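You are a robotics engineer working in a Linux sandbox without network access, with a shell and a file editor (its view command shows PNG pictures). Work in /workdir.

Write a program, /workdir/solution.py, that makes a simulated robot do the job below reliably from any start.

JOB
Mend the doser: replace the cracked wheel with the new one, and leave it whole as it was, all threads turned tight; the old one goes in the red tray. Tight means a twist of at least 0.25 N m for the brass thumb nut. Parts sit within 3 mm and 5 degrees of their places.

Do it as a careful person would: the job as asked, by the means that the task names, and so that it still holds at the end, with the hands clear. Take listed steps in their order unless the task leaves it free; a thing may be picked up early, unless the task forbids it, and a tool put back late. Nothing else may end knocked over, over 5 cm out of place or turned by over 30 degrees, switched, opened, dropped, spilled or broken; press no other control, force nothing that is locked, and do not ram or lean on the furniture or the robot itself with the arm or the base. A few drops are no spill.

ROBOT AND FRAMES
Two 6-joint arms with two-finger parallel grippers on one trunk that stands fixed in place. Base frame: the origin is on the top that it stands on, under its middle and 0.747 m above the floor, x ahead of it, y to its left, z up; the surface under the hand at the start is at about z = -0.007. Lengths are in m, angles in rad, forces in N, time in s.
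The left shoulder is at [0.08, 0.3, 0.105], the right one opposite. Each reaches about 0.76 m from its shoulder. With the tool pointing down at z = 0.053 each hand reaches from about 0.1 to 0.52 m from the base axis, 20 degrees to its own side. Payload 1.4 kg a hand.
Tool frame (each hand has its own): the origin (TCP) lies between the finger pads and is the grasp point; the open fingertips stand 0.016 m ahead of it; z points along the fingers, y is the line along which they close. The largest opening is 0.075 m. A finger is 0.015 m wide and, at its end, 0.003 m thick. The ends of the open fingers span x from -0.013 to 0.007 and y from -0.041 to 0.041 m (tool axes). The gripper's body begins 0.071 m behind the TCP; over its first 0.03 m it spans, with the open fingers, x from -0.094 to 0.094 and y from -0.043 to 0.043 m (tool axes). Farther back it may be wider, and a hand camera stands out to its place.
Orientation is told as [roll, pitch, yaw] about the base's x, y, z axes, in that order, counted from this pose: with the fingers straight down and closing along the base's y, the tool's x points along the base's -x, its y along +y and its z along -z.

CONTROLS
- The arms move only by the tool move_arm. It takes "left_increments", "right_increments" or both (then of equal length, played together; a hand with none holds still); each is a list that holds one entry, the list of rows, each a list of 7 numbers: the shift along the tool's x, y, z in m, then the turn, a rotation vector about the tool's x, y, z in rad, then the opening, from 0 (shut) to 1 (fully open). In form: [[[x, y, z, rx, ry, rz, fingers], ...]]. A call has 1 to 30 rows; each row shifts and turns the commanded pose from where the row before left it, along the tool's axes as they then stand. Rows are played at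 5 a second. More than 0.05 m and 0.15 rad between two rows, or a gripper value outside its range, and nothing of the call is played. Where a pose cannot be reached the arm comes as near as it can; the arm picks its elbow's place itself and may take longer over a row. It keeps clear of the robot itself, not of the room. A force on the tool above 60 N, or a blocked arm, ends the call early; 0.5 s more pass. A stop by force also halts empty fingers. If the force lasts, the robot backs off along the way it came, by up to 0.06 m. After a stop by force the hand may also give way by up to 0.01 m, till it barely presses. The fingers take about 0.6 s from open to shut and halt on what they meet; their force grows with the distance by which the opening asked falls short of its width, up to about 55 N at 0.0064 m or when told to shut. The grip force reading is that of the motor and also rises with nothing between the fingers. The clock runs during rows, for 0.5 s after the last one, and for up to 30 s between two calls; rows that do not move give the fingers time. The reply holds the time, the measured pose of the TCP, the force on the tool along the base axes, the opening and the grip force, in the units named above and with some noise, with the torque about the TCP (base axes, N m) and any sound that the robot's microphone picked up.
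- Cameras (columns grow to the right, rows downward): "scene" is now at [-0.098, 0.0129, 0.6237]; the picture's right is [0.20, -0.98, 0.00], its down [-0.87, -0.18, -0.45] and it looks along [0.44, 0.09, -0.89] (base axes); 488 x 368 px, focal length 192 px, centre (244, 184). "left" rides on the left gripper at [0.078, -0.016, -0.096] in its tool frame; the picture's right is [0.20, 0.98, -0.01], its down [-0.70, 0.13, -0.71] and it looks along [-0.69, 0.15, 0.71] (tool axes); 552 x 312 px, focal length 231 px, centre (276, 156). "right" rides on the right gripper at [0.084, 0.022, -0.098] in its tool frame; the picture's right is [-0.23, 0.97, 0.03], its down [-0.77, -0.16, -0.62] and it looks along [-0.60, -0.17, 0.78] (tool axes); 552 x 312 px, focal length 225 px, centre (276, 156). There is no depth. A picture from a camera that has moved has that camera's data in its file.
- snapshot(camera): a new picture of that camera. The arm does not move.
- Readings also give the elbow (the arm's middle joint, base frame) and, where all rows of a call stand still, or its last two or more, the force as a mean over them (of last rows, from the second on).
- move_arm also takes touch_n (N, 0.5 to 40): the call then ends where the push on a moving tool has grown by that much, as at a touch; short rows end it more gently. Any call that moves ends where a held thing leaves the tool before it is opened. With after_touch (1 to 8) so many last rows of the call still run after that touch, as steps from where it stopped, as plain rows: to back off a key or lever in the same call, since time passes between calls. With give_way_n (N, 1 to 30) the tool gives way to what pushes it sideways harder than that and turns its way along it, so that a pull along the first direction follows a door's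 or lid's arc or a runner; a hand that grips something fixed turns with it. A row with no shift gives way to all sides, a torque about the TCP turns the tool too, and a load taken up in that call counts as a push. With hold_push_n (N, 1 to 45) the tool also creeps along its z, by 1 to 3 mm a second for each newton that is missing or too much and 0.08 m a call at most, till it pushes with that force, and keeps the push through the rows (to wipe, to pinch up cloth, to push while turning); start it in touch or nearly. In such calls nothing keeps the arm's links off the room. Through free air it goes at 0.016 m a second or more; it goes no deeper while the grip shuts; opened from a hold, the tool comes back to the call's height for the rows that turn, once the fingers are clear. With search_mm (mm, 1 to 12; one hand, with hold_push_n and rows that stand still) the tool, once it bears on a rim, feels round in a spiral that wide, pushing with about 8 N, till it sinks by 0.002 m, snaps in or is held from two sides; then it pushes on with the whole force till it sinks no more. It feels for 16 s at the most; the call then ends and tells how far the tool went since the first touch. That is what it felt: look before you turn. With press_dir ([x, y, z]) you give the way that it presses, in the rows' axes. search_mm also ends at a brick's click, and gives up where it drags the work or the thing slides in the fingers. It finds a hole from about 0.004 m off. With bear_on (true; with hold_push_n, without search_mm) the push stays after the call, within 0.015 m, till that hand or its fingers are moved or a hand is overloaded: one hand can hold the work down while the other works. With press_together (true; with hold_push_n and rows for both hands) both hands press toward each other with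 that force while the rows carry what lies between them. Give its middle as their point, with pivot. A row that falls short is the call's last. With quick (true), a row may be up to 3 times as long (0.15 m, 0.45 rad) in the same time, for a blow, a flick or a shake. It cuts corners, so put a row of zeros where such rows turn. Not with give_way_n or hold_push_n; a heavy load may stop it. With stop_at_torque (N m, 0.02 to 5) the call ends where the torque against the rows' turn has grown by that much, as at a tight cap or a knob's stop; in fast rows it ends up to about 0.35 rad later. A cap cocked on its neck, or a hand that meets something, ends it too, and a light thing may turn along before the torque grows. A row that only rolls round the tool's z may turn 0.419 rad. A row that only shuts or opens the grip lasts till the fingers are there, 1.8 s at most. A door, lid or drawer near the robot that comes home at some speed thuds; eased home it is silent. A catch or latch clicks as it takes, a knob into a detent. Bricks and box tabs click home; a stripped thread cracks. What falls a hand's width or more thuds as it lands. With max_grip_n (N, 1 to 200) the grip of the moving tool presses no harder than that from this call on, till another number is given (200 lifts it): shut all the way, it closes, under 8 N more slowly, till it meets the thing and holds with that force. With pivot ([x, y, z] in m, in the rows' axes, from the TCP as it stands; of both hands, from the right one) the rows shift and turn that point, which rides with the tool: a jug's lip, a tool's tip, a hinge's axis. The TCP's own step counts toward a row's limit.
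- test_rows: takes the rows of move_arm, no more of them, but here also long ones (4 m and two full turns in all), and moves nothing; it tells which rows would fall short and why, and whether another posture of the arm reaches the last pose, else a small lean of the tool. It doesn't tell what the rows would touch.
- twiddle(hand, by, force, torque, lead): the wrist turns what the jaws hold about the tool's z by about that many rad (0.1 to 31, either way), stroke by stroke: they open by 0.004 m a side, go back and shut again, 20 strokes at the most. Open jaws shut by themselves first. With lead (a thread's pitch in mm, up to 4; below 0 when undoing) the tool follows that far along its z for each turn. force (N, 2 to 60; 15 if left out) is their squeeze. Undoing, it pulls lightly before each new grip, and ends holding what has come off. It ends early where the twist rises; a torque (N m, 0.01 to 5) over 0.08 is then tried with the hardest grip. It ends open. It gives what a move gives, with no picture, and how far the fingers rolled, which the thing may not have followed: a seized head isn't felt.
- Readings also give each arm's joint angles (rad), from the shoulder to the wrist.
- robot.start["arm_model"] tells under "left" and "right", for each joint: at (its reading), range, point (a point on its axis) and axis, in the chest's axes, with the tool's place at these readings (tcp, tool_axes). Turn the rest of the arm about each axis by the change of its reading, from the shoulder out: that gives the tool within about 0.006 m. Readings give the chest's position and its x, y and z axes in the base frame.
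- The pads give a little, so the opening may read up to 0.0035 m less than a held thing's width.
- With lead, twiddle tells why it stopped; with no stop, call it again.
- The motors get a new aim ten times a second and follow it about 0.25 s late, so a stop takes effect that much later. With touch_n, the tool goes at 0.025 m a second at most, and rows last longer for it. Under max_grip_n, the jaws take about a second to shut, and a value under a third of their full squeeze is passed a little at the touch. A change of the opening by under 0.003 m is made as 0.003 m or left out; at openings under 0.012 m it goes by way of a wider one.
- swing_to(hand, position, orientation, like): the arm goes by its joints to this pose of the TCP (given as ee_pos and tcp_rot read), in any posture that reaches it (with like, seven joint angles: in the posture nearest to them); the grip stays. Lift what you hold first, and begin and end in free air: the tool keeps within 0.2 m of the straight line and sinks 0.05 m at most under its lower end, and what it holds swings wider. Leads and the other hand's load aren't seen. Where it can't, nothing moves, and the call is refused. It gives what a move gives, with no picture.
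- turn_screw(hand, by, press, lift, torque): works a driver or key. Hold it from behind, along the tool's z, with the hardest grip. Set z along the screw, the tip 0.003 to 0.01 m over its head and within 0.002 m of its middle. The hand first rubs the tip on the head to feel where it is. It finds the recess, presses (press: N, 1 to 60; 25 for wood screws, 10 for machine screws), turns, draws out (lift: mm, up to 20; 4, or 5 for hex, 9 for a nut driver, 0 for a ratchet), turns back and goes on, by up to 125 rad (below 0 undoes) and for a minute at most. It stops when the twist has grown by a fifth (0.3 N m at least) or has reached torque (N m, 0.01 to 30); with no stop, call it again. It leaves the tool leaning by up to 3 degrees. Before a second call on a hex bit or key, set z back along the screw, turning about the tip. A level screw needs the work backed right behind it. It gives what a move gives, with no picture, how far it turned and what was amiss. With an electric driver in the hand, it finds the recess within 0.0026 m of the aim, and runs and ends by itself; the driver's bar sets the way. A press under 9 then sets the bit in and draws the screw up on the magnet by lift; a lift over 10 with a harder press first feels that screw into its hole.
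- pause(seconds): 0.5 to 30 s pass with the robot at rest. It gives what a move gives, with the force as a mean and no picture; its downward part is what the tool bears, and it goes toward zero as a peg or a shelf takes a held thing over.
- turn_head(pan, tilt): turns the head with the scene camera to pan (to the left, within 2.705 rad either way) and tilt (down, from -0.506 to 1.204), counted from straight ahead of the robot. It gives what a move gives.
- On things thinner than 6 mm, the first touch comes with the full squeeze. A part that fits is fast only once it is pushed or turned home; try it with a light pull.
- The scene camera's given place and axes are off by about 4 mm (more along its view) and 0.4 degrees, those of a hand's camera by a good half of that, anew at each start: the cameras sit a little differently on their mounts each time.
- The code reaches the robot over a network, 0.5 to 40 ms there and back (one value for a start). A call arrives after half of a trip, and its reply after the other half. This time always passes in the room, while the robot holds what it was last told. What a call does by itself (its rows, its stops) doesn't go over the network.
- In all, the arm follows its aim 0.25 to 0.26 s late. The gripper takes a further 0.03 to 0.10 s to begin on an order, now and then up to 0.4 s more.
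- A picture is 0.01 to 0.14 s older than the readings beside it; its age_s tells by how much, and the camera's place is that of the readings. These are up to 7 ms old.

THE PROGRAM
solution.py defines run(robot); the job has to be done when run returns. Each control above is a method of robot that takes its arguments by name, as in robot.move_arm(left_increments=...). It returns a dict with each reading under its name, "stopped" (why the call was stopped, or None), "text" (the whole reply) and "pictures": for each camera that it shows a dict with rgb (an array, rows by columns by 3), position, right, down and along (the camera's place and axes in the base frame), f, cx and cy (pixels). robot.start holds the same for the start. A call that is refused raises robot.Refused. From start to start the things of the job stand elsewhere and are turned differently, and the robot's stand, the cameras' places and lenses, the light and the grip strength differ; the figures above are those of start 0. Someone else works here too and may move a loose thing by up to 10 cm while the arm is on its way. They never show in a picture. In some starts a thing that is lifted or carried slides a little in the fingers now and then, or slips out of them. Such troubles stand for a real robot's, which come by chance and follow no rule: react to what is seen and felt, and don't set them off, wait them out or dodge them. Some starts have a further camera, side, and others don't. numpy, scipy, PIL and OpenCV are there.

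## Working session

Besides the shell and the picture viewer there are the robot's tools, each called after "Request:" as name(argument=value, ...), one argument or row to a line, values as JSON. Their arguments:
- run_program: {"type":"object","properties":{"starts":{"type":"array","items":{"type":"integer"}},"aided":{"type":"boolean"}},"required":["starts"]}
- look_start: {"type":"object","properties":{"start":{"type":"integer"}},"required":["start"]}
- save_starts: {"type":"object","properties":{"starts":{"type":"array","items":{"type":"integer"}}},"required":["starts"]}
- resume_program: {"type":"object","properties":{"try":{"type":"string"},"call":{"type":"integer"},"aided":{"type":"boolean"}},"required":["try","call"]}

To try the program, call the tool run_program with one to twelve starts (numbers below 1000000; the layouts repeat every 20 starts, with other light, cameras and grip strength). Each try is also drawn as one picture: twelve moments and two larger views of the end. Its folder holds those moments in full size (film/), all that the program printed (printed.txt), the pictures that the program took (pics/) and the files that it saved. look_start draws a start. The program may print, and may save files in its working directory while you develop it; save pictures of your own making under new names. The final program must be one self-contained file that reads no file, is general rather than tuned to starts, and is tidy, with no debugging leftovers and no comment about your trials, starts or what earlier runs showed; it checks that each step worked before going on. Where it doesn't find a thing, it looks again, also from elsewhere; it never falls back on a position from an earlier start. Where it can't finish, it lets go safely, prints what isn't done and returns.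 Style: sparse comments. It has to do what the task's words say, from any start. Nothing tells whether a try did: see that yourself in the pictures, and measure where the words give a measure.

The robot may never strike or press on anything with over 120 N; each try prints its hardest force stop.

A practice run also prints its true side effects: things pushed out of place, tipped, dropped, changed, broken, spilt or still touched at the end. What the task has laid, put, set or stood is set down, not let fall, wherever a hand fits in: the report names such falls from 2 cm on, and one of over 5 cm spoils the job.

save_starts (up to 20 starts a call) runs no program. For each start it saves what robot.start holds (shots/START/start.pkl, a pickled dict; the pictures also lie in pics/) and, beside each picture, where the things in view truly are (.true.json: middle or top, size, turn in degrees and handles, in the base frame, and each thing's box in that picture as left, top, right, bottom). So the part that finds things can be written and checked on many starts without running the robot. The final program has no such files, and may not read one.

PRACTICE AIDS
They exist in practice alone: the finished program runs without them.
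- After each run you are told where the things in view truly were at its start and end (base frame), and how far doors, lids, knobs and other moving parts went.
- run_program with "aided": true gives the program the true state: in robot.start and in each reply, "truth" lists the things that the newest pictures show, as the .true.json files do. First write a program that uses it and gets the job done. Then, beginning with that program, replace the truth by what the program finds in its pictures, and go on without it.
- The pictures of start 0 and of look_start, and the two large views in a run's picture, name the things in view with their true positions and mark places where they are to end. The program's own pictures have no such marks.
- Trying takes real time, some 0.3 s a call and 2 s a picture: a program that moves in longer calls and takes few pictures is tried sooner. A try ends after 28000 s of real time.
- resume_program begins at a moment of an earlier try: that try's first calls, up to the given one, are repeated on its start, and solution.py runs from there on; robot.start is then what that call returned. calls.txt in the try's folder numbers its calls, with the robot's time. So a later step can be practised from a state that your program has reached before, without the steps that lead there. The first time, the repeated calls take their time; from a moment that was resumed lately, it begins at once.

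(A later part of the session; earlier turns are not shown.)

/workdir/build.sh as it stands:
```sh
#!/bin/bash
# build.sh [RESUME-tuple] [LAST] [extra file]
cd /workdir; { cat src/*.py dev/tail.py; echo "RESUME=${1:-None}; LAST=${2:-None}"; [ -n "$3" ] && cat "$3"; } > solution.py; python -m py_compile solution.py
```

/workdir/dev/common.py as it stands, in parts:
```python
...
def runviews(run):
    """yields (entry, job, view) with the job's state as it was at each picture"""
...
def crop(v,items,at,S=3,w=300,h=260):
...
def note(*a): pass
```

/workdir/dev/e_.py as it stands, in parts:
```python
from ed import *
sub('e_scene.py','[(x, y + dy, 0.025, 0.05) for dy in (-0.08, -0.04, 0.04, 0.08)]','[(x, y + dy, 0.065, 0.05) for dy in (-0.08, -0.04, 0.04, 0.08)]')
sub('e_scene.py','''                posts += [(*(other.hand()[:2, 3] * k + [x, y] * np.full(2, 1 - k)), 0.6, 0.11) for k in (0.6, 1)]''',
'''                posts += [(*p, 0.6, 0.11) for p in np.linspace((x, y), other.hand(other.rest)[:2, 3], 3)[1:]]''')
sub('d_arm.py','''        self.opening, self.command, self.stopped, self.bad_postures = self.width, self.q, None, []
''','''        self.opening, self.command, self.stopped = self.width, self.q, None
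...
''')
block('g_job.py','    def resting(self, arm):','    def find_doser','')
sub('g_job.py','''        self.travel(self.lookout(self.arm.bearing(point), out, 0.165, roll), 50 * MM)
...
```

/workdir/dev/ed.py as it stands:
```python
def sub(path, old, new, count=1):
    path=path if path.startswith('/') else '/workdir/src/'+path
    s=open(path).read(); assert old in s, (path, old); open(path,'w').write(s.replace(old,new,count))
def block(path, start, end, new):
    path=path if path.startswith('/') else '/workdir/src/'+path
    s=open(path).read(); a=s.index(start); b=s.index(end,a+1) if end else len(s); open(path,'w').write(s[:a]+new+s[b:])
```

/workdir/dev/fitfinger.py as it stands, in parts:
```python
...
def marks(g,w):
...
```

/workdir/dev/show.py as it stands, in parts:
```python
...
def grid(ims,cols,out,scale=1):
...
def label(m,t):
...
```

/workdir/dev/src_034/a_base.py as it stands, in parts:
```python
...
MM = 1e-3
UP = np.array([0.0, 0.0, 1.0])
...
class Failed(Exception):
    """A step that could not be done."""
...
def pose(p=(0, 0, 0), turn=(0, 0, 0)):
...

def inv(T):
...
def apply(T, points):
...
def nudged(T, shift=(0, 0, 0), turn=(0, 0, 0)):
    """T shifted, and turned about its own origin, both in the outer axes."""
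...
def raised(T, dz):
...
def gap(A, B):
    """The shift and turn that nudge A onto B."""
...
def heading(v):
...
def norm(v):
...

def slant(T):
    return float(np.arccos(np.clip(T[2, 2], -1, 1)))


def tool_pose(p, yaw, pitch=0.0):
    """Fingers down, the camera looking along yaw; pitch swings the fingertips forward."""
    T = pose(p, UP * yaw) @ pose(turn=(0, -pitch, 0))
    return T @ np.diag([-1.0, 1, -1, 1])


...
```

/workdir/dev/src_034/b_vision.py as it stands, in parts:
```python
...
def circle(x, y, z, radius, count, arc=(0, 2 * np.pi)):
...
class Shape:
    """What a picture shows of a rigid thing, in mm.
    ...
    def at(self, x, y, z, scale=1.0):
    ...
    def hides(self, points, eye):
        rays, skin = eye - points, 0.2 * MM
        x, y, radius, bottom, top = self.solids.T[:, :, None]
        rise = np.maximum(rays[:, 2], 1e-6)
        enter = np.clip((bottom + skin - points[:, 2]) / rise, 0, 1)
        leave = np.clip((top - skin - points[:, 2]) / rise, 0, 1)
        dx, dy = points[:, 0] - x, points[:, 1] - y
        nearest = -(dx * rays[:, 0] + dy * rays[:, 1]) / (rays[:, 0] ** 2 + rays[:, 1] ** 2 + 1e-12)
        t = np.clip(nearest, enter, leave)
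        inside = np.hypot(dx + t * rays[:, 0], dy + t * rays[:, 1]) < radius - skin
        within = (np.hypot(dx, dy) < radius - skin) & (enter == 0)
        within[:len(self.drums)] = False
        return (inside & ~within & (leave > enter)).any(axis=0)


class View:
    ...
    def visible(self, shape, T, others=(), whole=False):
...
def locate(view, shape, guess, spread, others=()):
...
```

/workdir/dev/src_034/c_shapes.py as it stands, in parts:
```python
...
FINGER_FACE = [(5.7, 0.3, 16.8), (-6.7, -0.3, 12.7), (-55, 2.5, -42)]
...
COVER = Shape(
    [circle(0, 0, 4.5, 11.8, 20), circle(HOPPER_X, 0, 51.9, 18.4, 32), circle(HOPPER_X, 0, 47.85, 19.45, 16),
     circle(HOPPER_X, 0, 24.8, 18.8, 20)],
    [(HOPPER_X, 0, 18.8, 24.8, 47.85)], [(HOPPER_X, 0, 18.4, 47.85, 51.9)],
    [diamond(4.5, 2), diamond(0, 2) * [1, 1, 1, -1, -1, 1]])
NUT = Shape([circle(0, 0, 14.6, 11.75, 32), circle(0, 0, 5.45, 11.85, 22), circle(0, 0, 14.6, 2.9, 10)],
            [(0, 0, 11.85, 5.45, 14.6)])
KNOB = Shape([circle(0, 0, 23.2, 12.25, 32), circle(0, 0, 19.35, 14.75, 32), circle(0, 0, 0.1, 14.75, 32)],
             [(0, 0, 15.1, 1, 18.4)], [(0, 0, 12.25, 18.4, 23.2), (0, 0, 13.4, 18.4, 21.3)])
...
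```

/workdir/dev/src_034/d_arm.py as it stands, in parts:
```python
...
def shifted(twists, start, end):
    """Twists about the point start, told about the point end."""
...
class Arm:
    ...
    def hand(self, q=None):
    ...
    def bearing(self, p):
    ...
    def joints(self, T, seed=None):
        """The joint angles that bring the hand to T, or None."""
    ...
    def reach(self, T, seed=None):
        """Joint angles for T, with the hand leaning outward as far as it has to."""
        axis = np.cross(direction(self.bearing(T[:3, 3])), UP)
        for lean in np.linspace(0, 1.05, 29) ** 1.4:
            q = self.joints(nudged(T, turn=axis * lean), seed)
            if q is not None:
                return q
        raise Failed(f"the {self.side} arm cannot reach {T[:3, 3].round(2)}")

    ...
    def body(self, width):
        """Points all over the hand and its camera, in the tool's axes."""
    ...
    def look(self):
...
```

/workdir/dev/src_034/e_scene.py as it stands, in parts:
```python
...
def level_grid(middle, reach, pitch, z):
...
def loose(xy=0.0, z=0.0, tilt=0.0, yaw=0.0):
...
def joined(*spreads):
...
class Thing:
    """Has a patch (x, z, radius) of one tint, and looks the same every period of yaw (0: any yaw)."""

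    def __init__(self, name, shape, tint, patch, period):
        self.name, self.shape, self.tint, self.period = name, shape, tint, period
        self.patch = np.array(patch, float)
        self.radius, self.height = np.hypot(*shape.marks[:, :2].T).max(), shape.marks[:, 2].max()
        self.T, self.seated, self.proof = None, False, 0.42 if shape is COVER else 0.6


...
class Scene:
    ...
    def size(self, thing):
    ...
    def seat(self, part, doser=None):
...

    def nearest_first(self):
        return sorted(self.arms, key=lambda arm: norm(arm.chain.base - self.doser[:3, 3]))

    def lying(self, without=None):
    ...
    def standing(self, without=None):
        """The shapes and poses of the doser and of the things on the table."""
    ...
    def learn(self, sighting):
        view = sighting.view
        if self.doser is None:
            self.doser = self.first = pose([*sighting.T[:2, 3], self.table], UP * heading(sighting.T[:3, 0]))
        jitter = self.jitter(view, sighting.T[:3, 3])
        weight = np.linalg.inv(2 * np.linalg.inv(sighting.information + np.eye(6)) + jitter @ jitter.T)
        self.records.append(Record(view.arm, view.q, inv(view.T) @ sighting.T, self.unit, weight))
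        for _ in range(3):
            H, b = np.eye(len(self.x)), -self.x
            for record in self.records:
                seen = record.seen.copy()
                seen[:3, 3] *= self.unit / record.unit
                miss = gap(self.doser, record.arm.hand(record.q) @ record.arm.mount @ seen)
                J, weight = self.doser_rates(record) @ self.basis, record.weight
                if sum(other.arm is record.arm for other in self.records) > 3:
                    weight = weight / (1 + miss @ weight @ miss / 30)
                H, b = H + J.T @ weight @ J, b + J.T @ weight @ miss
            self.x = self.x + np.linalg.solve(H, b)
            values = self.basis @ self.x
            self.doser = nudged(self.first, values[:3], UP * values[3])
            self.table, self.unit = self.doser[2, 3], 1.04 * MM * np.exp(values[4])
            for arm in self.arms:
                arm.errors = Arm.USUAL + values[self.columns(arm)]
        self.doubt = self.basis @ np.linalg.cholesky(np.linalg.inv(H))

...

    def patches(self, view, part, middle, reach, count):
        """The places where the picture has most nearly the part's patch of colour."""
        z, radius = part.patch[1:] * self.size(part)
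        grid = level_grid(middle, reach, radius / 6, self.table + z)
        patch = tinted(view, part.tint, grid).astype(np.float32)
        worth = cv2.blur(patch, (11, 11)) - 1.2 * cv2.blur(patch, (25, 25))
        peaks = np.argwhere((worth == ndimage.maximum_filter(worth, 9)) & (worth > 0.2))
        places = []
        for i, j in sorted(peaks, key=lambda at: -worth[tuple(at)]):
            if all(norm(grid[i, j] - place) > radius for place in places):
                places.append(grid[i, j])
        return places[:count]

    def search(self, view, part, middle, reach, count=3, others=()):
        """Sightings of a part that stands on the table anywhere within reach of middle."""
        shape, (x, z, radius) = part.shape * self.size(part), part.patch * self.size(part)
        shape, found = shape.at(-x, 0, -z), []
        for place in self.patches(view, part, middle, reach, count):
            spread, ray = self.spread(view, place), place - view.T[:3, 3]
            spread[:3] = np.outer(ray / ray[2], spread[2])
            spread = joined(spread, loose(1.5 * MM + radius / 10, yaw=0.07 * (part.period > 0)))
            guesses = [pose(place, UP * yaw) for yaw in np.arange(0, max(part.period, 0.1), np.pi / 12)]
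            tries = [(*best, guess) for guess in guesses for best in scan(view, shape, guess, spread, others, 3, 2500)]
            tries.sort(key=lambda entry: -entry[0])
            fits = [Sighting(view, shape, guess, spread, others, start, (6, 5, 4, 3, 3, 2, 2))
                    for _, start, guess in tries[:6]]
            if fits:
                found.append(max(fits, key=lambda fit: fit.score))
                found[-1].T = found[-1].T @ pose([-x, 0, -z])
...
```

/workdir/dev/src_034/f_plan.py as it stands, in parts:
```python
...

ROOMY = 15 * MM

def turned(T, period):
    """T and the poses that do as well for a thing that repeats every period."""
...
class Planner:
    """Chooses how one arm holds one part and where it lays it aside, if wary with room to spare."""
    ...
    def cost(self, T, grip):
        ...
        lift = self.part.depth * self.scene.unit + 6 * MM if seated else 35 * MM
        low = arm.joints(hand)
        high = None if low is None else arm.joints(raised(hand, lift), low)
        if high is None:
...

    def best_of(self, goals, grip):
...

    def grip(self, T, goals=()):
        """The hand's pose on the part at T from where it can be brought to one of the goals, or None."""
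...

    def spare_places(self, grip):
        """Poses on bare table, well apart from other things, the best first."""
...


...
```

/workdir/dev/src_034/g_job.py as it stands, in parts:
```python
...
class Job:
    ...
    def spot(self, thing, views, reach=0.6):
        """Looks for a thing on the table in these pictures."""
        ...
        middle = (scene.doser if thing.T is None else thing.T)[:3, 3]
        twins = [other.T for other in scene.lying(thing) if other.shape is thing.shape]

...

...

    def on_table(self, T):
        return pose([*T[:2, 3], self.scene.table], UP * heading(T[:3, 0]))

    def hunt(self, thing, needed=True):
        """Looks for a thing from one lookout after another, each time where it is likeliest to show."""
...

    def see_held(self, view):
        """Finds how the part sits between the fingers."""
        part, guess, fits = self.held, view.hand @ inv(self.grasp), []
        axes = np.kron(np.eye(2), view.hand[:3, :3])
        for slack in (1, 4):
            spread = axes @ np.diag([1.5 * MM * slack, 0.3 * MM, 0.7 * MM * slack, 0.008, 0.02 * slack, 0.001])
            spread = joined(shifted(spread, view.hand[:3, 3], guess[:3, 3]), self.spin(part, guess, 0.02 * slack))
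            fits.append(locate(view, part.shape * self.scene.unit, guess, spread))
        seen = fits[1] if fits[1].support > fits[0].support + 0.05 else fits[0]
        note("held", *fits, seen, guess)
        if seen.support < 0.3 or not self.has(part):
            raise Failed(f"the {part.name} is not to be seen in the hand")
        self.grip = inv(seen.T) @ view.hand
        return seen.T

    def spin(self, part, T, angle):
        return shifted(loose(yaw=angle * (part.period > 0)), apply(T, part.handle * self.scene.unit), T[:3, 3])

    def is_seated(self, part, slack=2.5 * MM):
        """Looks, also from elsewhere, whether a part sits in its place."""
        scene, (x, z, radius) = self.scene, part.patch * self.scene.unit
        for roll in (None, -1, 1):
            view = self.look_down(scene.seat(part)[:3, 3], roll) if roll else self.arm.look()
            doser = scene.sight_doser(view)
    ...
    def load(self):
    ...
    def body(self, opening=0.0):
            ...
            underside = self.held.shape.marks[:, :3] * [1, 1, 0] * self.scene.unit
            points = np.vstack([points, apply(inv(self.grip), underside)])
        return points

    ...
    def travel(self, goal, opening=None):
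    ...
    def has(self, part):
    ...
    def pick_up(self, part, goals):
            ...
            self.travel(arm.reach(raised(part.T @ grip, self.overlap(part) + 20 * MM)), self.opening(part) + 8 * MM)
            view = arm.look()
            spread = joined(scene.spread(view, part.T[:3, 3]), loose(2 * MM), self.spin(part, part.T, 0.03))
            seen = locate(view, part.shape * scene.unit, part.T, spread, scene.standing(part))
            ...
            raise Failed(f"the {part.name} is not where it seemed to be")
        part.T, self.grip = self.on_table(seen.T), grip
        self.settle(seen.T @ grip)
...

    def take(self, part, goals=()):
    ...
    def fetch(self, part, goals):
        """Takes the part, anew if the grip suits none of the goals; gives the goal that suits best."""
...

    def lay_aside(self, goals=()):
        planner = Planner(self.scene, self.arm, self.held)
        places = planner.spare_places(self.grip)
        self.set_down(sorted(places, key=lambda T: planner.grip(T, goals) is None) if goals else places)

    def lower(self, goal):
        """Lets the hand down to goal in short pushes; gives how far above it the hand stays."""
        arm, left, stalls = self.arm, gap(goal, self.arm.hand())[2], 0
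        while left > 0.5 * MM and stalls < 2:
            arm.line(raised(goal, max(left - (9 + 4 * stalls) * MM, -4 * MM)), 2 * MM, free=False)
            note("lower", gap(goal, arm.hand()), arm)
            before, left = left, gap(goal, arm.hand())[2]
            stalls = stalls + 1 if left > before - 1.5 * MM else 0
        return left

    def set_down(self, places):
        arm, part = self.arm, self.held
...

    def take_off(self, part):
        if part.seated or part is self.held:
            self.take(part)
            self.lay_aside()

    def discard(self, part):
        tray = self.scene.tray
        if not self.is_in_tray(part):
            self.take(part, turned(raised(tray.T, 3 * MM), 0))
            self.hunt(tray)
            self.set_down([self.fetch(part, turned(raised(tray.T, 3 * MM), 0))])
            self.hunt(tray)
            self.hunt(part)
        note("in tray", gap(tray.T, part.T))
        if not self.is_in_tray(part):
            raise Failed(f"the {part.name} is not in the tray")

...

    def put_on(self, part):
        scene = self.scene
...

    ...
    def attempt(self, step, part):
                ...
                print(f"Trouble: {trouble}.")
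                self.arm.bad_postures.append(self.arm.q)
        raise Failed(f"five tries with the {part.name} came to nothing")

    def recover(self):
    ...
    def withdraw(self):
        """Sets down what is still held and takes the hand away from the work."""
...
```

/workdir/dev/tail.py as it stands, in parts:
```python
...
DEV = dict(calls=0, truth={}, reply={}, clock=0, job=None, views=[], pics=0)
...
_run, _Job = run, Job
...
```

View /tmp/a.png

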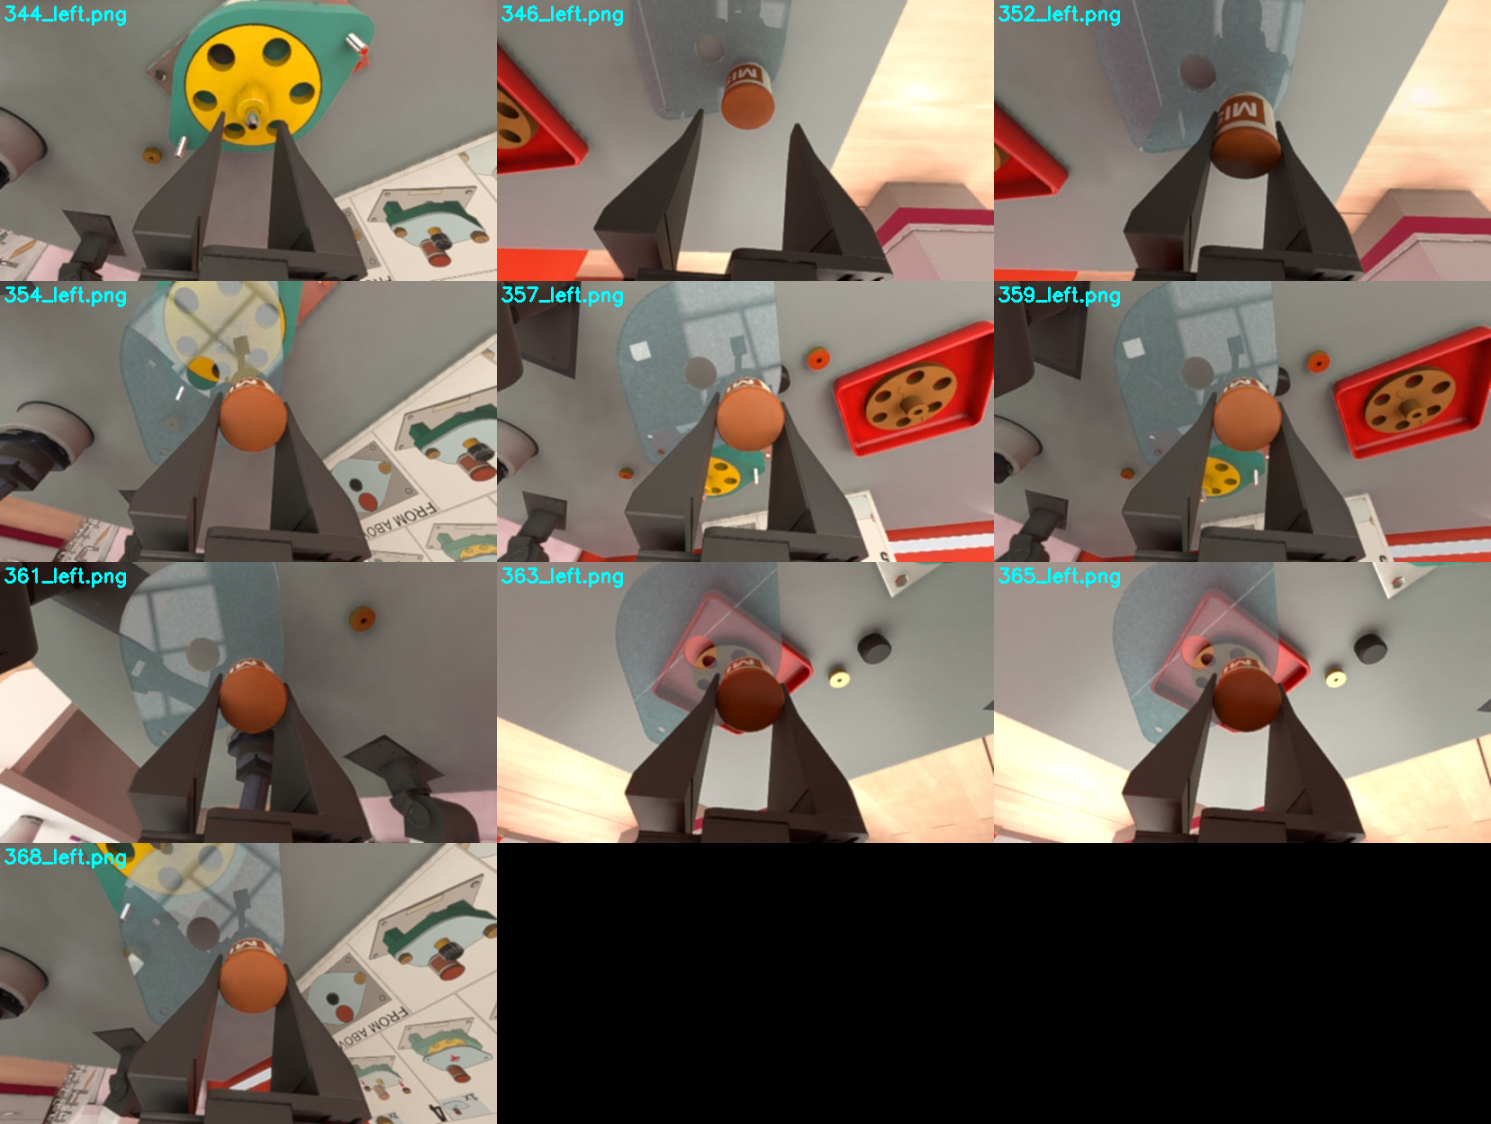

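```bash
cd /workdir/runs; python - <<'E'
import glob,re,numpy as np
for f in sorted(glob.glob('0[23]*/log.txt')):
    step='';prev=None
    for l in open(f):
        if '=== step' in l: step=l.split('===')[1].strip(); prev=None
        if ' closed ' in l: prev=None
        if 'left the tool' in l and 'TEXT' in l: print(f[:-8],step,'OUT',l[:40])
        m=re.search(r'\] held (.*) \[(.*)\]',l)
        if m:
            try: v=np.array(m[2].split(),float)
            except: continue
            if prev is not None and (abs(v[2]-prev[2])>1.5 or abs(np.linalg.norm(v[3:5])-np.linalg.norm(prev[3:5]))>45): print(f[:-8],step,l.strip()[:130])
            prev=v
E
```

```text
021_start20 step 3 take_off cover [211 299s] held 0.63/151/4.2 0.66/149/1.2 0.63/151/4.2 [ 0.7 2.2 -0. 19.6 -44.7 -43.7]
021_start20 step 6 put_on cover OUT   [275 379s] TEXT ['stopped in row 7 (le
021_start27 step 6 put_on cover [310 426s] held 0.53/168/2.5 0.68/174/1.2 0.68/174/1.2 [ 0.7 0.4 -3.2 -38.6 9.6 -27.5]
021_start30 step 7 screw_on left thumb nut [734 827s] held 0.75/33/1.6 0.85/32/0.8 0.85/32/0.8 [ 2.1 -1.1 -0.7 -26.7 -50.5 -0.9]
021_start30 step 7 screw_on left thumb nut [773 854s] held 0.88/32/1.6 0.92/33/0.6 0.88/32/1.6 [ 1.7 -1. -0.7 -6.4 -11.9 -0. ]
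023_start22 step 2 take_off right thumb nut OUT   [222 308s] TEXT ['stopped in row 11 (l
027_start51 step 6 put_on cover [333 436s] held 0.70/124/3.6 0.74/123/1.3 0.70/124/3.6 [ 1.1 1.4 -0.3 53.3 -26.6 2.6]
028_start101 step 7 screw_on left thumb nut [350 484s] held 0.68/32/1.0 0.95/32/1.1 0.95/32/1.1 [-1.2 0.3 0.1 26.3 78.5 1. ]
028_start116 step 9 put_on knob [539 750s] held 0.44/45/0.5 0.50/44/0.8 0.50/44/0.8 [ -0. -0.1 1. -23.9 -31. 0.4]
028_start116 step 9 put_on knob [544 753s] held 0.66/46/1.0 0.72/46/0.5 0.72/46/0.5 [ 0.9 -0.7 -0.7 12.3 15. 0.1]
032_start122 step 4 discard cracked wheel [259 370s] held 0.26/151/2.0 0.93/155/2.7 0.93/155/2.7 [ 0.4 -1. -5.8 -22.6 -7.7 126.3]
032_start123 step 2 take_off right thumb nut [225 338s] held 0.52/33/1.8 0.73/34/1.1 0.73/34/1.1 [ 0.3 -0.4 -3. -10.1 -9.3 0.1]
032_start123 step 4 discard cracked wheel OUT   [260 392s] TEXT ['stopped in row 3 (le
033_start204 step 6 put_on cover [291 408s] held 0.40/136/2.5 0.79/138/5.2 0.79/138/5.2 [ 1.9 5.2 -9. 90.9 -24.5 4.8]
033_start209 step 8 screw_on right thumb nut OUT   [430 596s] TEXT ['stopped in row 8 (ri
033_start211 step 2 take_off right thumb nut [189 271s] held 0.80/33/1.7 0.85/34/0.8 0.85/34/0.8 [-0.5 -0.9 -1.9 0.6 -0. -0. ]
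```

```bash
cd /workdir; ./build.sh None 7
```

```text
(no output)
```

Request:
run_program(
  starts=[304,308],
  aided=true,
)

```text
start 304: the program ran to its end; ended at 425 s after 310 calls; force stops 0; side effects: none; picture: runs/035_start304/film.png
truly, at the start (base frame, m): new wheel middle [0.092, 0.093, 0.016], turned -44.0 degrees; doser cover middle [0.299, 0.166, 0.092], turned -132.0 degrees; brass thumb nut middle [0.348, 0.221, 0.078], turned -132.0 degrees; brass thumb nut middle [0.249, 0.111, 0.078], turned -132.0 degrees; black doser knob middle [0.299, 0.166, 0.098], turned -132.0 degrees; cracked wheel middle [0.299, 0.166, 0.07], turned -132.0 degrees; red tray top [0.478, 0.385, 0.004], turned -121.0 degrees; red tray middle [0.478, 0.385, 0.012], turned -121.0 degrees; leaflet middle [0.604, -0.018, 0.13], turned -124.0 degrees
truly, at the end (base frame, m): new wheel middle [0.299, 0.166, 0.07], turned -72.0 degrees; doser cover middle [0.299, 0.165, 0.092], turned -132.0 degrees; brass thumb nut middle [0.19, 0.031, 0.007], turned -35.0 degrees; brass thumb nut middle [0.252, 0.3, 0.007], turned 99.0 degrees; black doser knob middle [0.324, 0.33, 0.012], turned -90.0 degrees; cracked wheel middle [0.476, 0.386, 0.02], turned -109.0 degrees; red tray top [0.478, 0.385, 0.004], turned -121.0 degrees; red tray middle [0.478, 0.385, 0.012], turned -121.0 degrees
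The doser is mended.
calls 310 pics 44 clock 425.2 real 456

start 308: the program ran to its end; ended at 441 s after 315 calls; force stops 0; side effects: none; picture: runs/035_start308/film.png
truly, at the start (base frame, m): doser cover middle [0.368, 0.219, 0.085], turned -139.0 degrees; brass thumb nut middle [0.424, 0.268, 0.071], turned -139.0 degrees; black doser knob middle [0.368, 0.22, 0.091], turned -139.0 degrees; cracked wheel middle [0.368, 0.22, 0.063], turned -139.0 degrees; red tray top [0.543, 0.44, -0.003], turned -140.0 degrees; red tray middle [0.543, 0.44, 0.006], turned -140.0 degrees; leaflet middle [0.637, -0.025, 0.126], turned -141.0 degrees
truly, at the end (base frame, m): new wheel middle [0.368, 0.22, 0.063], turned -19.0 degrees; doser cover middle [0.367, 0.219, 0.085], turned -139.0 degrees; brass thumb nut middle [0.143, 0.09, 0.001], turned 157.0 degrees; brass thumb nut middle [0.192, 0.065, 0.001], turned 180.0 degrees; black doser knob middle [0.229, 0.108, 0.005], turned 71.0 degrees; red tray top [0.543, 0.44, -0.003], turned -140.0 degrees; red tray middle [0.543, 0.44, 0.006], turned -140.0 degrees
The doser is mended.
calls 315 pics 43 clock 440.8 real 475
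```

```bash
cd /workdir/dev; export OMP_NUM_THREADS=1 OPENBLAS_NUM_THREADS=1; cat > t13.py <<'E'
from common import *
ims=[]
for e,job,v in runviews('033_start209'):
    nut=job.scene.nuts[1]
    if e['call'] in (422,441,443,450,452,459,468,470):
        T=nut.T if e['call']>441 or e['call']==422 else pose([0.09,-0.11,-0.007])
        ims.append(label(crop(v,[],T[:3,3],S=6),e['call']))
grid(ims,4,'/tmp/a.png',1)
for run,name,a,b in (('021_start20','cover',265,300),('023_start22','nut',215,240),('032_start123','cracked',250,280)):
    for e in pickle.load(open('/workdir/runs/%s/views.pkl'%run,'rb')):
        if a<=e['call']<=b: print(run,e['call'],[(t['centre'],t['yaw'],t['tilt']) for t in e['truth'] if name in t['name']])
E
python t13.py
```

```text
021_start20 265 []
021_start20 267 [([0.268, 0.41, 0.02], -50.0, 0)]
021_start20 274 [([0.267, 0.409, 0.032], -50.0, 1)]
021_start20 278 [([0.309, 0.354, 0.02], -79.0, 0)]
021_start20 280 []
021_start20 282 [([0.309, 0.354, 0.02], -79.0, 0)]
021_start20 284 [([0.309, 0.354, 0.02], -79.0, 0)]
021_start20 286 [([0.309, 0.354, 0.02], -79.0, 0)]
021_start20 288 [([0.309, 0.354, 0.02], -79.0, 0)]
021_start20 290 [([0.309, 0.354, 0.02], -79.0, 0)]
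021_start20 292 [([0.309, 0.354, 0.02], -79.0, 0)]
021_start20 294 []
021_start20 296 [([0.309, 0.354, 0.02], -79.0, 0)]
021_start20 298 [([0.309, 0.354, 0.02], -79.0, 0)]
021_start20 300 [([0.309, 0.354, 0.02], -79.0, 0)]
023_start22 221 [([0.264, 0.475, 0.004], -89.0, 0), ([0.298, 0.176, 0.099], -22.0, 0)]
023_start22 225 [([0.264, 0.475, 0.004], -89.0, 0), ([0.266, 0.363, 0.004], -45.0, 0)]
023_start22 227 [([0.264, 0.475, 0.004], -89.0, 0), ([0.266, 0.363, 0.004], -45.0, 0)]
023_start22 229 [([0.264, 0.475, 0.004], -89.0, 0), ([0.266, 0.363, 0.004], -45.0, 0)]
023_start22 231 [([0.264, 0.475, 0.004], -89.0, 0), ([0.266, 0.363, 0.004], -45.0, 0)]
023_start22 233 [([0.264, 0.475, 0.004], -89.0, 0), ([0.266, 0.363, 0.004], -45.0, 0)]
023_start22 235 [([0.264, 0.475, 0.004], -89.0, 0), ([0.266, 0.363, 0.004], -45.0, 0)]
032_start123 253 [([0.198, 0.229, 0.064], -97.0, 0)]
032_start123 265 [([0.198, 0.229, 0.064], -104.0, 0)]
032_start123 267 [([0.198, 0.229, 0.064], -104.0, 0)]
032_start123 269 [([0.198, 0.229, 0.064], -104.0, 0)]
032_start123 271 [([0.198, 0.229, 0.064], -104.0, 0)]
032_start123 273 [([0.198, 0.229, 0.064], -104.0, 0)]
032_start123 275 [([0.198, 0.229, 0.064], -104.0, 0)]
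032_start123 277 [([0.198, 0.229, 0.064], -104.0, 0)]
```

View /tmp/a.png

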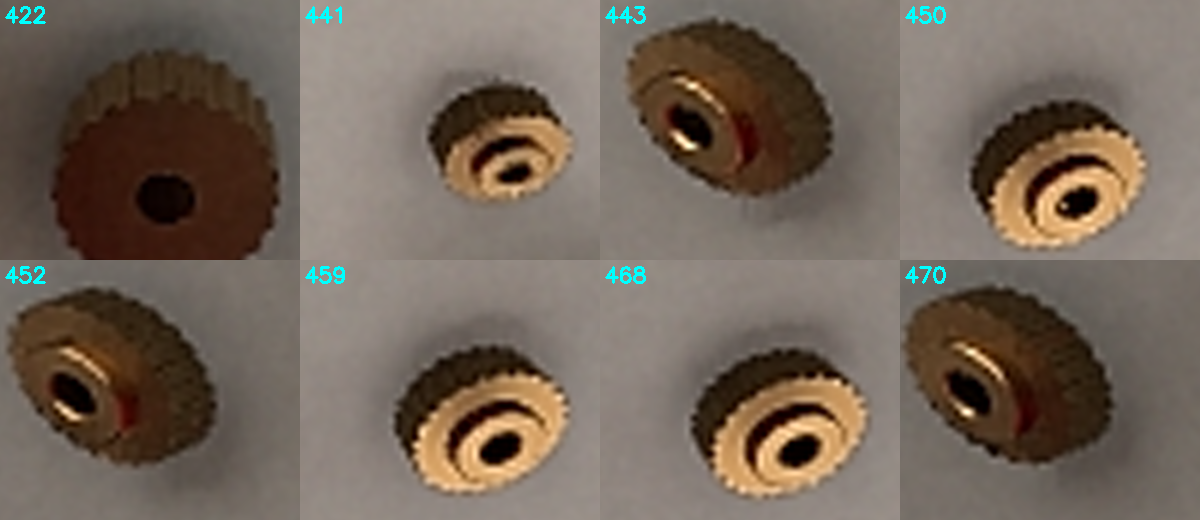

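```bash
cd /workdir/dev; export OMP_NUM_THREADS=1 OPENBLAS_NUM_THREADS=1; python - <<'E'
from ed import *
sub('b_vision.py','''        rise = np.maximum(rays[:, 2], 1e-6)
        enter = np.clip((bottom + skin - points[:, 2]) / rise, 0, 1)
        leave = np.clip((top - skin - points[:, 2]) / rise, 0, 1)
''','''        ends = [np.clip((z - points[:, 2]) / (rays[:, 2] + 1e-9), 0, 1) for z in (bottom + skin, top - skin)]
        enter, leave = np.minimum(*ends), np.maximum(*ends)
''')
E
cat > t13.py <<'E'
from common import *
V=[(job.scene.nuts[1].T,v,job.scene.unit) for e,job,v in runviews('033_start209') if e['call'] in (443,450,452,459,468,470)]
def nut(R,b=2.9): return NUT+Shape([circle(0,0,0,R,18),circle(0,0,5.45,R,14),circle(0,0,0,b,10)],blocks=[(0,0,R,0,5.45)])
for R in (5.5,6,6.5,7,7.5):
    fits=[locate(v,nut(R)*u,raised(T,14.6*u)@pose(turn=(0,np.pi,0)),loose(3*MM,2*MM,0.01)) for T,v,u in V]
    print(R,['%.2f/%d'%(f.support,f.count) for f in fits])
fits=[locate(v,nut(6.5)*u,raised(T,14.6*u)@pose(turn=(0,np.pi,0)),loose(3*MM,2*MM,0.01)) for T,v,u in V]
grid([crop(f.view,[(f.view.visible(nut(6.5)*u,f.T)[0],(0,255,0))],f.T[:3,3],S=6) for f,(T,v,u) in zip(fits,V)],3,'/tmp/a.png')
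E
python t13.py; cd ../runs; python - <<'E'
import glob,re,numpy as np,collections
D=collections.defaultdict(list)
for f in sorted(glob.glob('02[7-9]*/log.txt')+glob.glob('03*/log.txt')):
    for l in open(f):
        if '=== step' in l: step=l.split()[-1]
        m=re.search(r'\] held \S+ \S+ (\S+?)/',l)
        if m: D[step].append(float(m[1]))
for k,v in D.items(): print(k,len(v),np.percentile(v,[0,1,5,25,50,95]).round(2))
E
```

```text
5.5 ['0.60/85', '0.68/85', '0.61/85', '0.70/84', '0.70/84', '0.65/85']
6 ['0.67/85', '0.76/85', '0.67/85', '0.77/84', '0.77/84', '0.70/85']
6.5 ['0.71/85', '0.79/85', '0.72/85', '0.82/84', '0.80/84', '0.70/85']
7 ['0.69/84', '0.82/84', '0.70/84', '0.84/84', '0.84/84', '0.73/84']
7.5 ['0.70/82', '0.80/82', '0.70/82', '0.80/81', '0.80/81', '0.71/82']
knob 201 [0.48 0.52 0.6  0.71 0.76 0.85]
nut 456 [0.55 0.59 0.68 0.81 0.86 0.93]
cover 260 [0.43 0.48 0.62 0.71 0.76 0.87]
wheel 236 [0.72 0.74 0.8  0.86 0.9  0.95]
```

View /tmp/a.png

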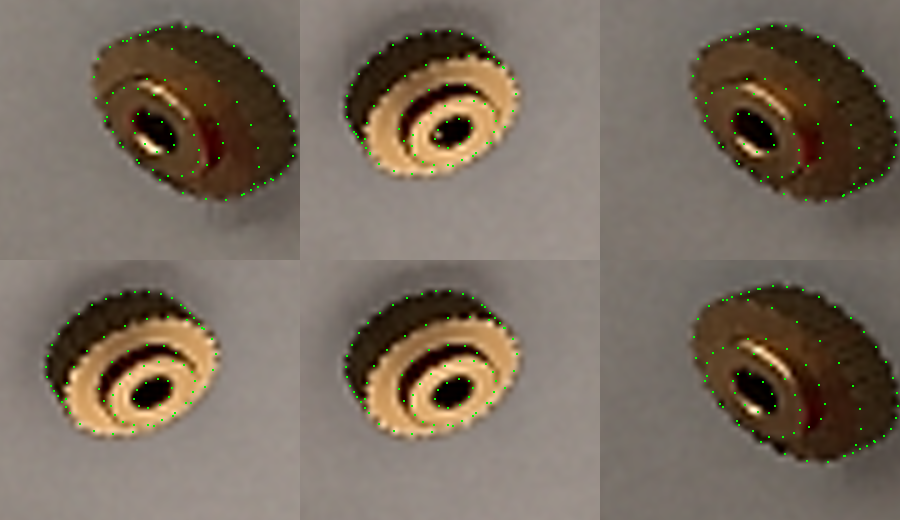

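```bash
cd /workdir/dev; export OMP_NUM_THREADS=1 OPENBLAS_NUM_THREADS=1; grep -n "slant(" ../src/*.py; python - <<'E'
from ed import *
block('a_base.py','def slant(T):','def tool_pose','''def lean(hand):
    """How far the fingers point away from straight down."""
    return float(np.arccos(np.clip(-hand[2, 2], -1, 1)))


''')
sub('d_arm.py','''        for lean in np.linspace(0, 1.05, 29) ** 1.4:
            q = self.joints(nudged(T, turn=axis * lean), seed)''','''        for angle in np.linspace(0, 1.05, 29) ** 1.4:
            q = self.joints(nudged(T, turn=axis * angle), seed)''')
block('c_shapes.py','NUT = Shape','KNOB = Shape','''NUT = Shape([circle(0, 0, 14.6, 11.75, 32), circle(0, 0, 5.45, 11.85, 22), circle(0, 0, 14.6, 2.9, 10),
             circle(0, 0, 5.45, 7, 14), circle(0, 0, 0, 7, 18), circle(0, 0, 0, 2.9, 10)],
            [(0, 0, 11.85, 5.45, 14.6)], [(0, 0, 7, 0, 5.45)])
''')
sub('e_scene.py','''    """Has a patch (x, z, radius) of one tint, and looks the same every period of yaw (0: any yaw)."""
''','''    """Has a patch (x, z, radius) of one tint, and looks the same every period of yaw (0: any yaw).

    rests are the tilts, and the heights over the table, at which it may be lying.
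    """
''')
sub('e_scene.py','''        self.T, self.seated, self.proof = None, False, 0.42 if shape is COVER else 0.6
''','''        self.T, self.seated, self.rests = None, False, [(0, 0)]
        self.proof = 0.42 if shape is COVER else 0.6
''')
sub('e_scene.py','''    def nearest_first(self):''','''    def bottom(self, part, T):
        return apply(T, part.shape.marks[:, :3] * self.unit)[:, 2].min()

    def upset(self, part):
        """From now on a small part may lie any way up, and on the cover as well."""
        if not part.period:
            tilts = (0, np.pi / 2, np.pi) if part is self.knob else (0, 0.84, np.pi / 2, np.pi)
            part.rests = list(product(tilts, (0, self.nuts[0].seat[2] * self.unit)))

    def nearest_first(self):''')
block('e_scene.py','    def patches(self','        patch = tinted','''    def patches(self, view, part, middle, reach, height):
        """The places at this height where the picture has most nearly the part's patch of colour."""
        radius = part.patch[2] * self.size(part)
        grid = level_grid(middle, reach, radius / 6, self.table + height)
''')
sub('e_scene.py','return places[:count]','return places[:3]')
block('e_scene.py','    def search(self','            tries = [','''    def search(self, view, part, middle, reach, others=(), tilt=0.0, level=0.0):
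        """Sightings of a part that rests at this tilt and level anywhere within reach of middle."""
        shape, (x, z, radius) = part.shape * self.size(part), part.patch * self.size(part)
        shape, tilted, found = shape.at(-x, 0, -z), pose(turn=(0, tilt, 0)), []
        height = level + (-apply(tilted, shape.marks[:, :3])[:, 2].min() if tilt else z)
        period = 2 * np.pi if np.sin(tilt) > 0.1 else part.period
        for place in self.patches(view, part, middle, reach, height):
            spread, ray = self.spread(view, place), place - view.T[:3, 3]
            spread[:3] = np.outer(ray / ray[2], spread[2])
            spread = joined(spread, loose(1.5 * MM + radius / 10, yaw=0.07 * (period > 0)))
            guesses = [pose(place, UP * yaw) @ tilted for yaw in np.arange(0, max(period, 0.1), np.pi / 12)]
''')

block('f_plan.py','    def grip(self, T','    def spare_places','''    def grips(self, T):
        """The hand's poses on the part at T that are worth trying, those most in line with it first."""
        part, unit, yaws = self.part, self.scene.unit, np.arange(24) * np.pi / 12
        if T[2, 2] > 0.9:
            pitches = (0, 0.15, -0.15, 0.3, -0.3, 0.45, 0.6, 0.75)
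            return [tool_pose(part.handle * unit, yaw, pitch) for pitch in pitches for yaw in yaws]
        # A part that has tipped over is taken across its axis, the fingertips just over what it lies on.
        foot, grips = [*apply(T, UP * 10 * unit)[:2], self.scene.bottom(part, T) + 2 * MM], []
        for yaw, pitch in product(yaws + heading(T[:3, 2]), (0, 0.3, -0.3, 0.55, -0.55, 0.68, -0.68)):
            toe = FINGER_FACE[int(pitch > 0)]
            grips.append(inv(T) @ tool_pose(foot, yaw, pitch) @ pose(-np.array(toe) * [MM, 0, MM]))
        return sorted((grip for grip in grips if abs(grip[2, 1]) < 0.3), key=lean)

    def grip(self, T, goals=()):
        """The hand's pose on the part at T from where it can be brought to one of the goals, or None."""
        best = np.inf, None
        for grip in self.grips(T):
            cost = lean(grip) * (4 if self.part in self.scene.nuts else 2) + 30 * max(lean(grip) - LEANEST, 0)
            if cost < best[0]:
                cost += 5 * abs(grip[2, 1]) + self.cost(T, grip)
            if cost < best[0] and goals:
                cost += self.best_of(goals, grip)[0]
            if cost < best[0]:
                best = cost, grip
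        return best[1]

''')
sub('f_plan.py','ROOMY = 15 * MM','ROOMY, LEANEST = 15 * MM, 0.8')
sub('f_plan.py','low = arm.joints(hand)\n','low = arm.joints(hand) if lean(hand) < LEANEST else None\n')

block('g_job.py','        twins = [','    def on_table','''        twins = [scene.seat(other) if other.seated else other.T for other in scene.parts
                 if other is not thing and other.shape is thing.shape and (other.seated or other.T is not None)]

        def is_credible(fit):
            place = apply(inv(scene.doser), fit.T[:3, 3])
            return (fit.support > thing.proof and fit.count > len(fit.view.visible(shape, fit.T, whole=True)[0]) / 2
                    and place[0] < 0.3 and norm(place[:2]) < (0.6 if place[2] < 0.05 else 0.09)
                    and all(norm(gap(fit.T, T)[:3] * [1, 1, 0.3]) > 0.018 for T in twins))

        found = [fit for view in views for rest in thing.rests
                 for fit in scene.search(view, thing, middle, reach, scene.standing(thing), *rest)]
        note("spot " + thing.name, *["%.2f/%d/%.1f/t%.0f" % (f.support, f.count, f.surprise, np.degrees(np.pi - lean(f.T))) for f in sorted(found, key=lambda f: -f.score)[:4] if f.count])
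        found = list(filter(is_credible, found))
        if found:
            T = max(found, key=lambda fit: fit.score - 0.15 * fit.count + 20 * (fit.view.arm is self.arm)).T
            if len(thing.rests) == 1:
                T = self.on_table(T if thing.period else nudged(thing.T, gap(thing.T, T)[:3]))
            thing.T = T
        return bool(found)

''')
block('g_job.py','    def see_held','    def spin','''    def see_held(self, view):
        """Finds how the part sits between the fingers."""
        part, axes, best = self.held, np.kron(np.eye(2), view.hand[:3, :3]), -1
        for slack, pitch in [(1, 0), *product([4], (0, 0.25, -0.25, 0.5, -0.5, 0.75, -0.75, 1, -1))]:
            guess = view.hand @ pose(turn=(0, pitch, 0)) @ inv(self.grasp)
            spread = axes @ np.diag([1.5 * MM * slack, 0.3 * MM, 0.7 * MM * slack, 0.008, 0.02 * slack, 0.001])
            spread = joined(shifted(spread, view.hand[:3, 3], guess[:3, 3]), self.spin(part, guess, 0.02 * slack))
            fit = locate(view, part.shape * self.scene.unit, guess, spread)
            worth = fit.support - 0.05 * (slack > 1) - 0.1 * (pitch != 0)
            if worth > best:
                best, seen = worth, fit
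            if slack > 1 and not pitch and seen.support > 0.55:
                break
        note("held", "-", "-", seen, view.hand @ inv(self.grasp))
        if seen.support < 0.35 or not self.has(part):
            raise Failed(f"the {part.name} is not to be seen in the hand")
        before, self.grip = self.grip, inv(seen.T) @ view.hand
        if norm(gap(before, self.grip)[3:5]) > 0.2:
            self.grasp = self.grip
            raise Failed(f"the {part.name} has swung round in the fingers")
        return seen.T

''')
sub('g_job.py','''            points = np.vstack([points, apply(inv(self.grip), underside)])''','''            points = np.vstack([points, *self.load(), apply(inv(self.grip), underside)])''')
sub('g_job.py','''            view = arm.look()
            spread = joined(scene.spread(view, part.T[:3, 3])''','''            view, axis = arm.look(), part.T[:3, 2]
            if len(part.rests) > 1 and self.spot(part, [view], 0.05) and part.T[:3, 2] @ axis < 0.98:
                continue
            spread = joined(scene.spread(view, part.T[:3, 3])''')
sub('g_job.py','part.T, self.grip = self.on_table(seen.T), grip','part.T, self.grip = seen.T, grip')
sub('g_job.py','''        for _ in range(3):
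            self.take(part, goals)''','''        for _ in range(6):
            self.take(part, goals)''')
block('g_job.py','    def lay_aside','    def lower','''    def lay_aside(self, goals=()):
        """Sets the held part down on bare table, as nearly upright as the hand can lean."""
        axis = np.cross(UP, self.grip[:3, 2])
        for most, wary in ((0.78, True), (0.7, False), (0.63, False), (0.5, False)):
            tilt = pose(turn=axis / (norm(axis) + 1e-9) * max(lean(self.grip) - most, 0))
            tilt = raised(tilt, -self.scene.bottom(self.held, tilt))
            planner = Planner(self.scene, self.arm, self.held, wary)
            places = planner.spare_places(tilt @ self.grip)
            if places:
                break
        note("lay aside", most / 1000, lean(self.grip) / 1000)
        if goals and tilt[2, 2] > 0.9:
            places.sort(key=lambda T: planner.grip(T, goals) is None)
        self.set_down([T @ tilt for T in places])

''')
block('g_job.py','    def take_off','    def put_on','''    def take_off(self, part):
        self.take(part)
        self.lay_aside()

    def discard(self, part):
        tray = self.scene.tray
        self.take(part, turned(raised(tray.T, 3 * MM), 0))
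        self.hunt(tray)
        self.set_down([self.fetch(part, turned(raised(tray.T, 3 * MM), 0))])
        self.hunt(tray)
        self.hunt(part)
        note("in tray", gap(tray.T, part.T))
        if np.abs(apply(inv(tray.T), part.T[:3, 3])).max() > 0.04:
            raise Failed(f"the {part.name} is not in the tray")

''')
sub('g_job.py','''                self.arm.bad_postures.append(self.arm.q)
''','''                self.arm.bad_postures.append(self.arm.q)
                self.scene.upset(part)
''')
E
cat > t13.py <<'E'
from common import *
import common
common.note=lambda *a: print(*a)
for e,job,v in runviews('033_start209'):
    if e['call'] in (422,441,443,450,452,459,468,470):
        sc=job.scene; nut=sc.nuts[1]; sc.upset(nut); t0=time.time()
        print(e['call'],job.spot(nut,[v]),nut.T[:3,2],'%.1fs'%(time.time()-t0))
st=pickle.load(open('/workdir/runs/033_start209/states.pkl','rb'))[8]
for k in ('ground','room','votes','heights','tone'): setattr(sc,k,st['scene'][k])
for T in (nut.T, nudged(nut.T,(0.15,-0.25,0))):
  for wary in (True,False):
    g=Planner(sc,job.arm,nut,wary).grip(T); H=T@g
    print(lean(g),lean(H),H[2,0],job.arm.joints(H), (apply(H,job.arm.body(0.036))[:,2].min()-sc.table)*1e3)
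E
python t13.py
```

```text
../src/a_base.py:94:def slant(T):
spot right thumb nut 0.90/63/0.5/t0 0.77/66/2.8/t0 0.51/80/1.1/t180 0.48/62/0.4/t48
422 True [ 0. -0.  1.] 1.8s
spot right thumb nut 0.82/82/1.1/t180 0.85/69/0.4/t0 0.80/62/0.7/t48 0.71/66/1.0/t90
441 True [ 0. -0. -1.] 1.3s
spot right thumb nut 0.72/83/1.1/t180 0.71/84/1.8/t48 0.75/66/0.5/t0 0.70/68/1.1/t90
443 True [-0. -0. -1.] 1.5s
spot right thumb nut 0.80/85/1.1/t180 0.81/64/0.5/t0 0.85/55/0.4/t0 0.68/69/0.7/t90
450 True [-0.  0. -1.] 1.3s
spot right thumb nut 0.71/83/0.6/t180 0.76/66/0.3/t0 0.78/62/0.5/t48 0.63/83/1.8/t48
452 True [-0. -0. -1.] 1.5s
spot right thumb nut 0.82/85/1.0/t180 0.82/64/0.4/t0 0.88/56/0.4/t0 0.74/62/0.5/t48
459 True [-0. -0. -1.] 1.3s
spot right thumb nut 0.81/85/0.9/t180 0.82/64/0.3/t0 0.74/62/0.5/t48 0.70/69/1.2/t90
468 True [-0.  0. -1.] 1.3s
spot right thumb nut 0.72/83/0.5/t180 0.79/66/0.5/t0 0.71/68/0.8/t90 0.73/62/0.4/t48
470 True [-0. -0. -1.] 1.5s
3.1409683496524563 0.0 -1.3277871848805958e-18 [ 1.34 -0.15  2.41  0.79  1.53  1.09] 2.34393778980679
2.592033944081768 0.55 0.5226872289306592 [0.86 0.04 2.49 0.77 1.04 1.07] -0.6420333084894095
2.5915923357362796 0.5499999999999999 -0.5226872289306593 [-0.03 -0.66  2.76  0.65  2.02  0.95] -7.663191898652503
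2.591753938689366 0.55 0.5226872289306592 [-0.57  0.43  2.03  1.13  1.43  0.2 ] -0.6420333084894113
```

```bash
cd /workdir/dev; python - <<'E'
from ed import *
sub('f_plan.py','int(pitch > 0)','int(pitch < 0)')
E
cat > x7.py <<'E'
def experiment(job):
    sc = job.scene; rng = np.random.default_rng(int(time.time()))
    for n in range(6):
        part = [sc.knob, *sc.nuts][n % 3]; st = {'drop': True}
        def step(part):
            job.fetch(part, turned(sc.seat(part), 0)); arm = job.arm
            if st.pop('drop', None):
                T = Planner(sc, arm, part).spare_places(job.grip)[0]; b = arm.bearing(T[:3, 3])
                job.travel(arm.reach(tool_pose(T[:3, 3] + UP * 0.085, b, 1.1)))
                arm.grip(0.06)
                raise Failed('injected')
            note('RESULT', part.name, str([(t['centre'], t['tilt']) for t in DEV['truth'] if part.name[-4:] in t['name']]))
            job.lay_aside()
        try: job.attempt(step, part)
        except Failed as e:
            note('GAVE UP', str(e)); job.withdraw()
E
grep "step 7" ../runs/033_start204/log.txt ../runs/033_start211/log.txt ../runs/033_start218/log.txt; cd ..; ./build.sh "('033_start204',7)" None dev/x7.py
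```

```text
../runs/033_start204/log.txt:  [333 462s] === step 7 screw_on left thumb nut
../runs/033_start211/log.txt:  [289 408s] === step 7 screw_on left thumb nut
../runs/033_start218/log.txt:  [318 452s] === step 7 screw_on left thumb nut
```

```bash
cd /workdir/dev; cat > x7.py <<'E'
def _steps(job):
    sc = job.scene
    def make():
        st = {'drop': True}
        def drop(part):
            job.fetch(part, turned(sc.seat(part), 0)); arm = job.arm
            if st.pop('drop', None):
                T = Planner(sc, arm, part).spare_places(job.grip)[0]; b = arm.bearing(T[:3, 3])
                job.travel(arm.reach(tool_pose(T[:3, 3] + UP * 0.075, b, 1.0)))
                arm.grip(0.06)
                raise Failed('injected')
            note('RESULT', part.name, str([(t['centre'], t['tilt']) for t in DEV['truth'] if part.name[-4:] in t['name']]))
            job.lay_aside()
        return drop
    return [('drop', make(), p) for p in (sc.knob, sc.nuts[0], sc.knob, sc.nuts[0], sc.knob, sc.nuts[0])]
_Job.steps = _steps
E
cd ..; ./build.sh None None dev/x7.py
```

```text
(no output)
```

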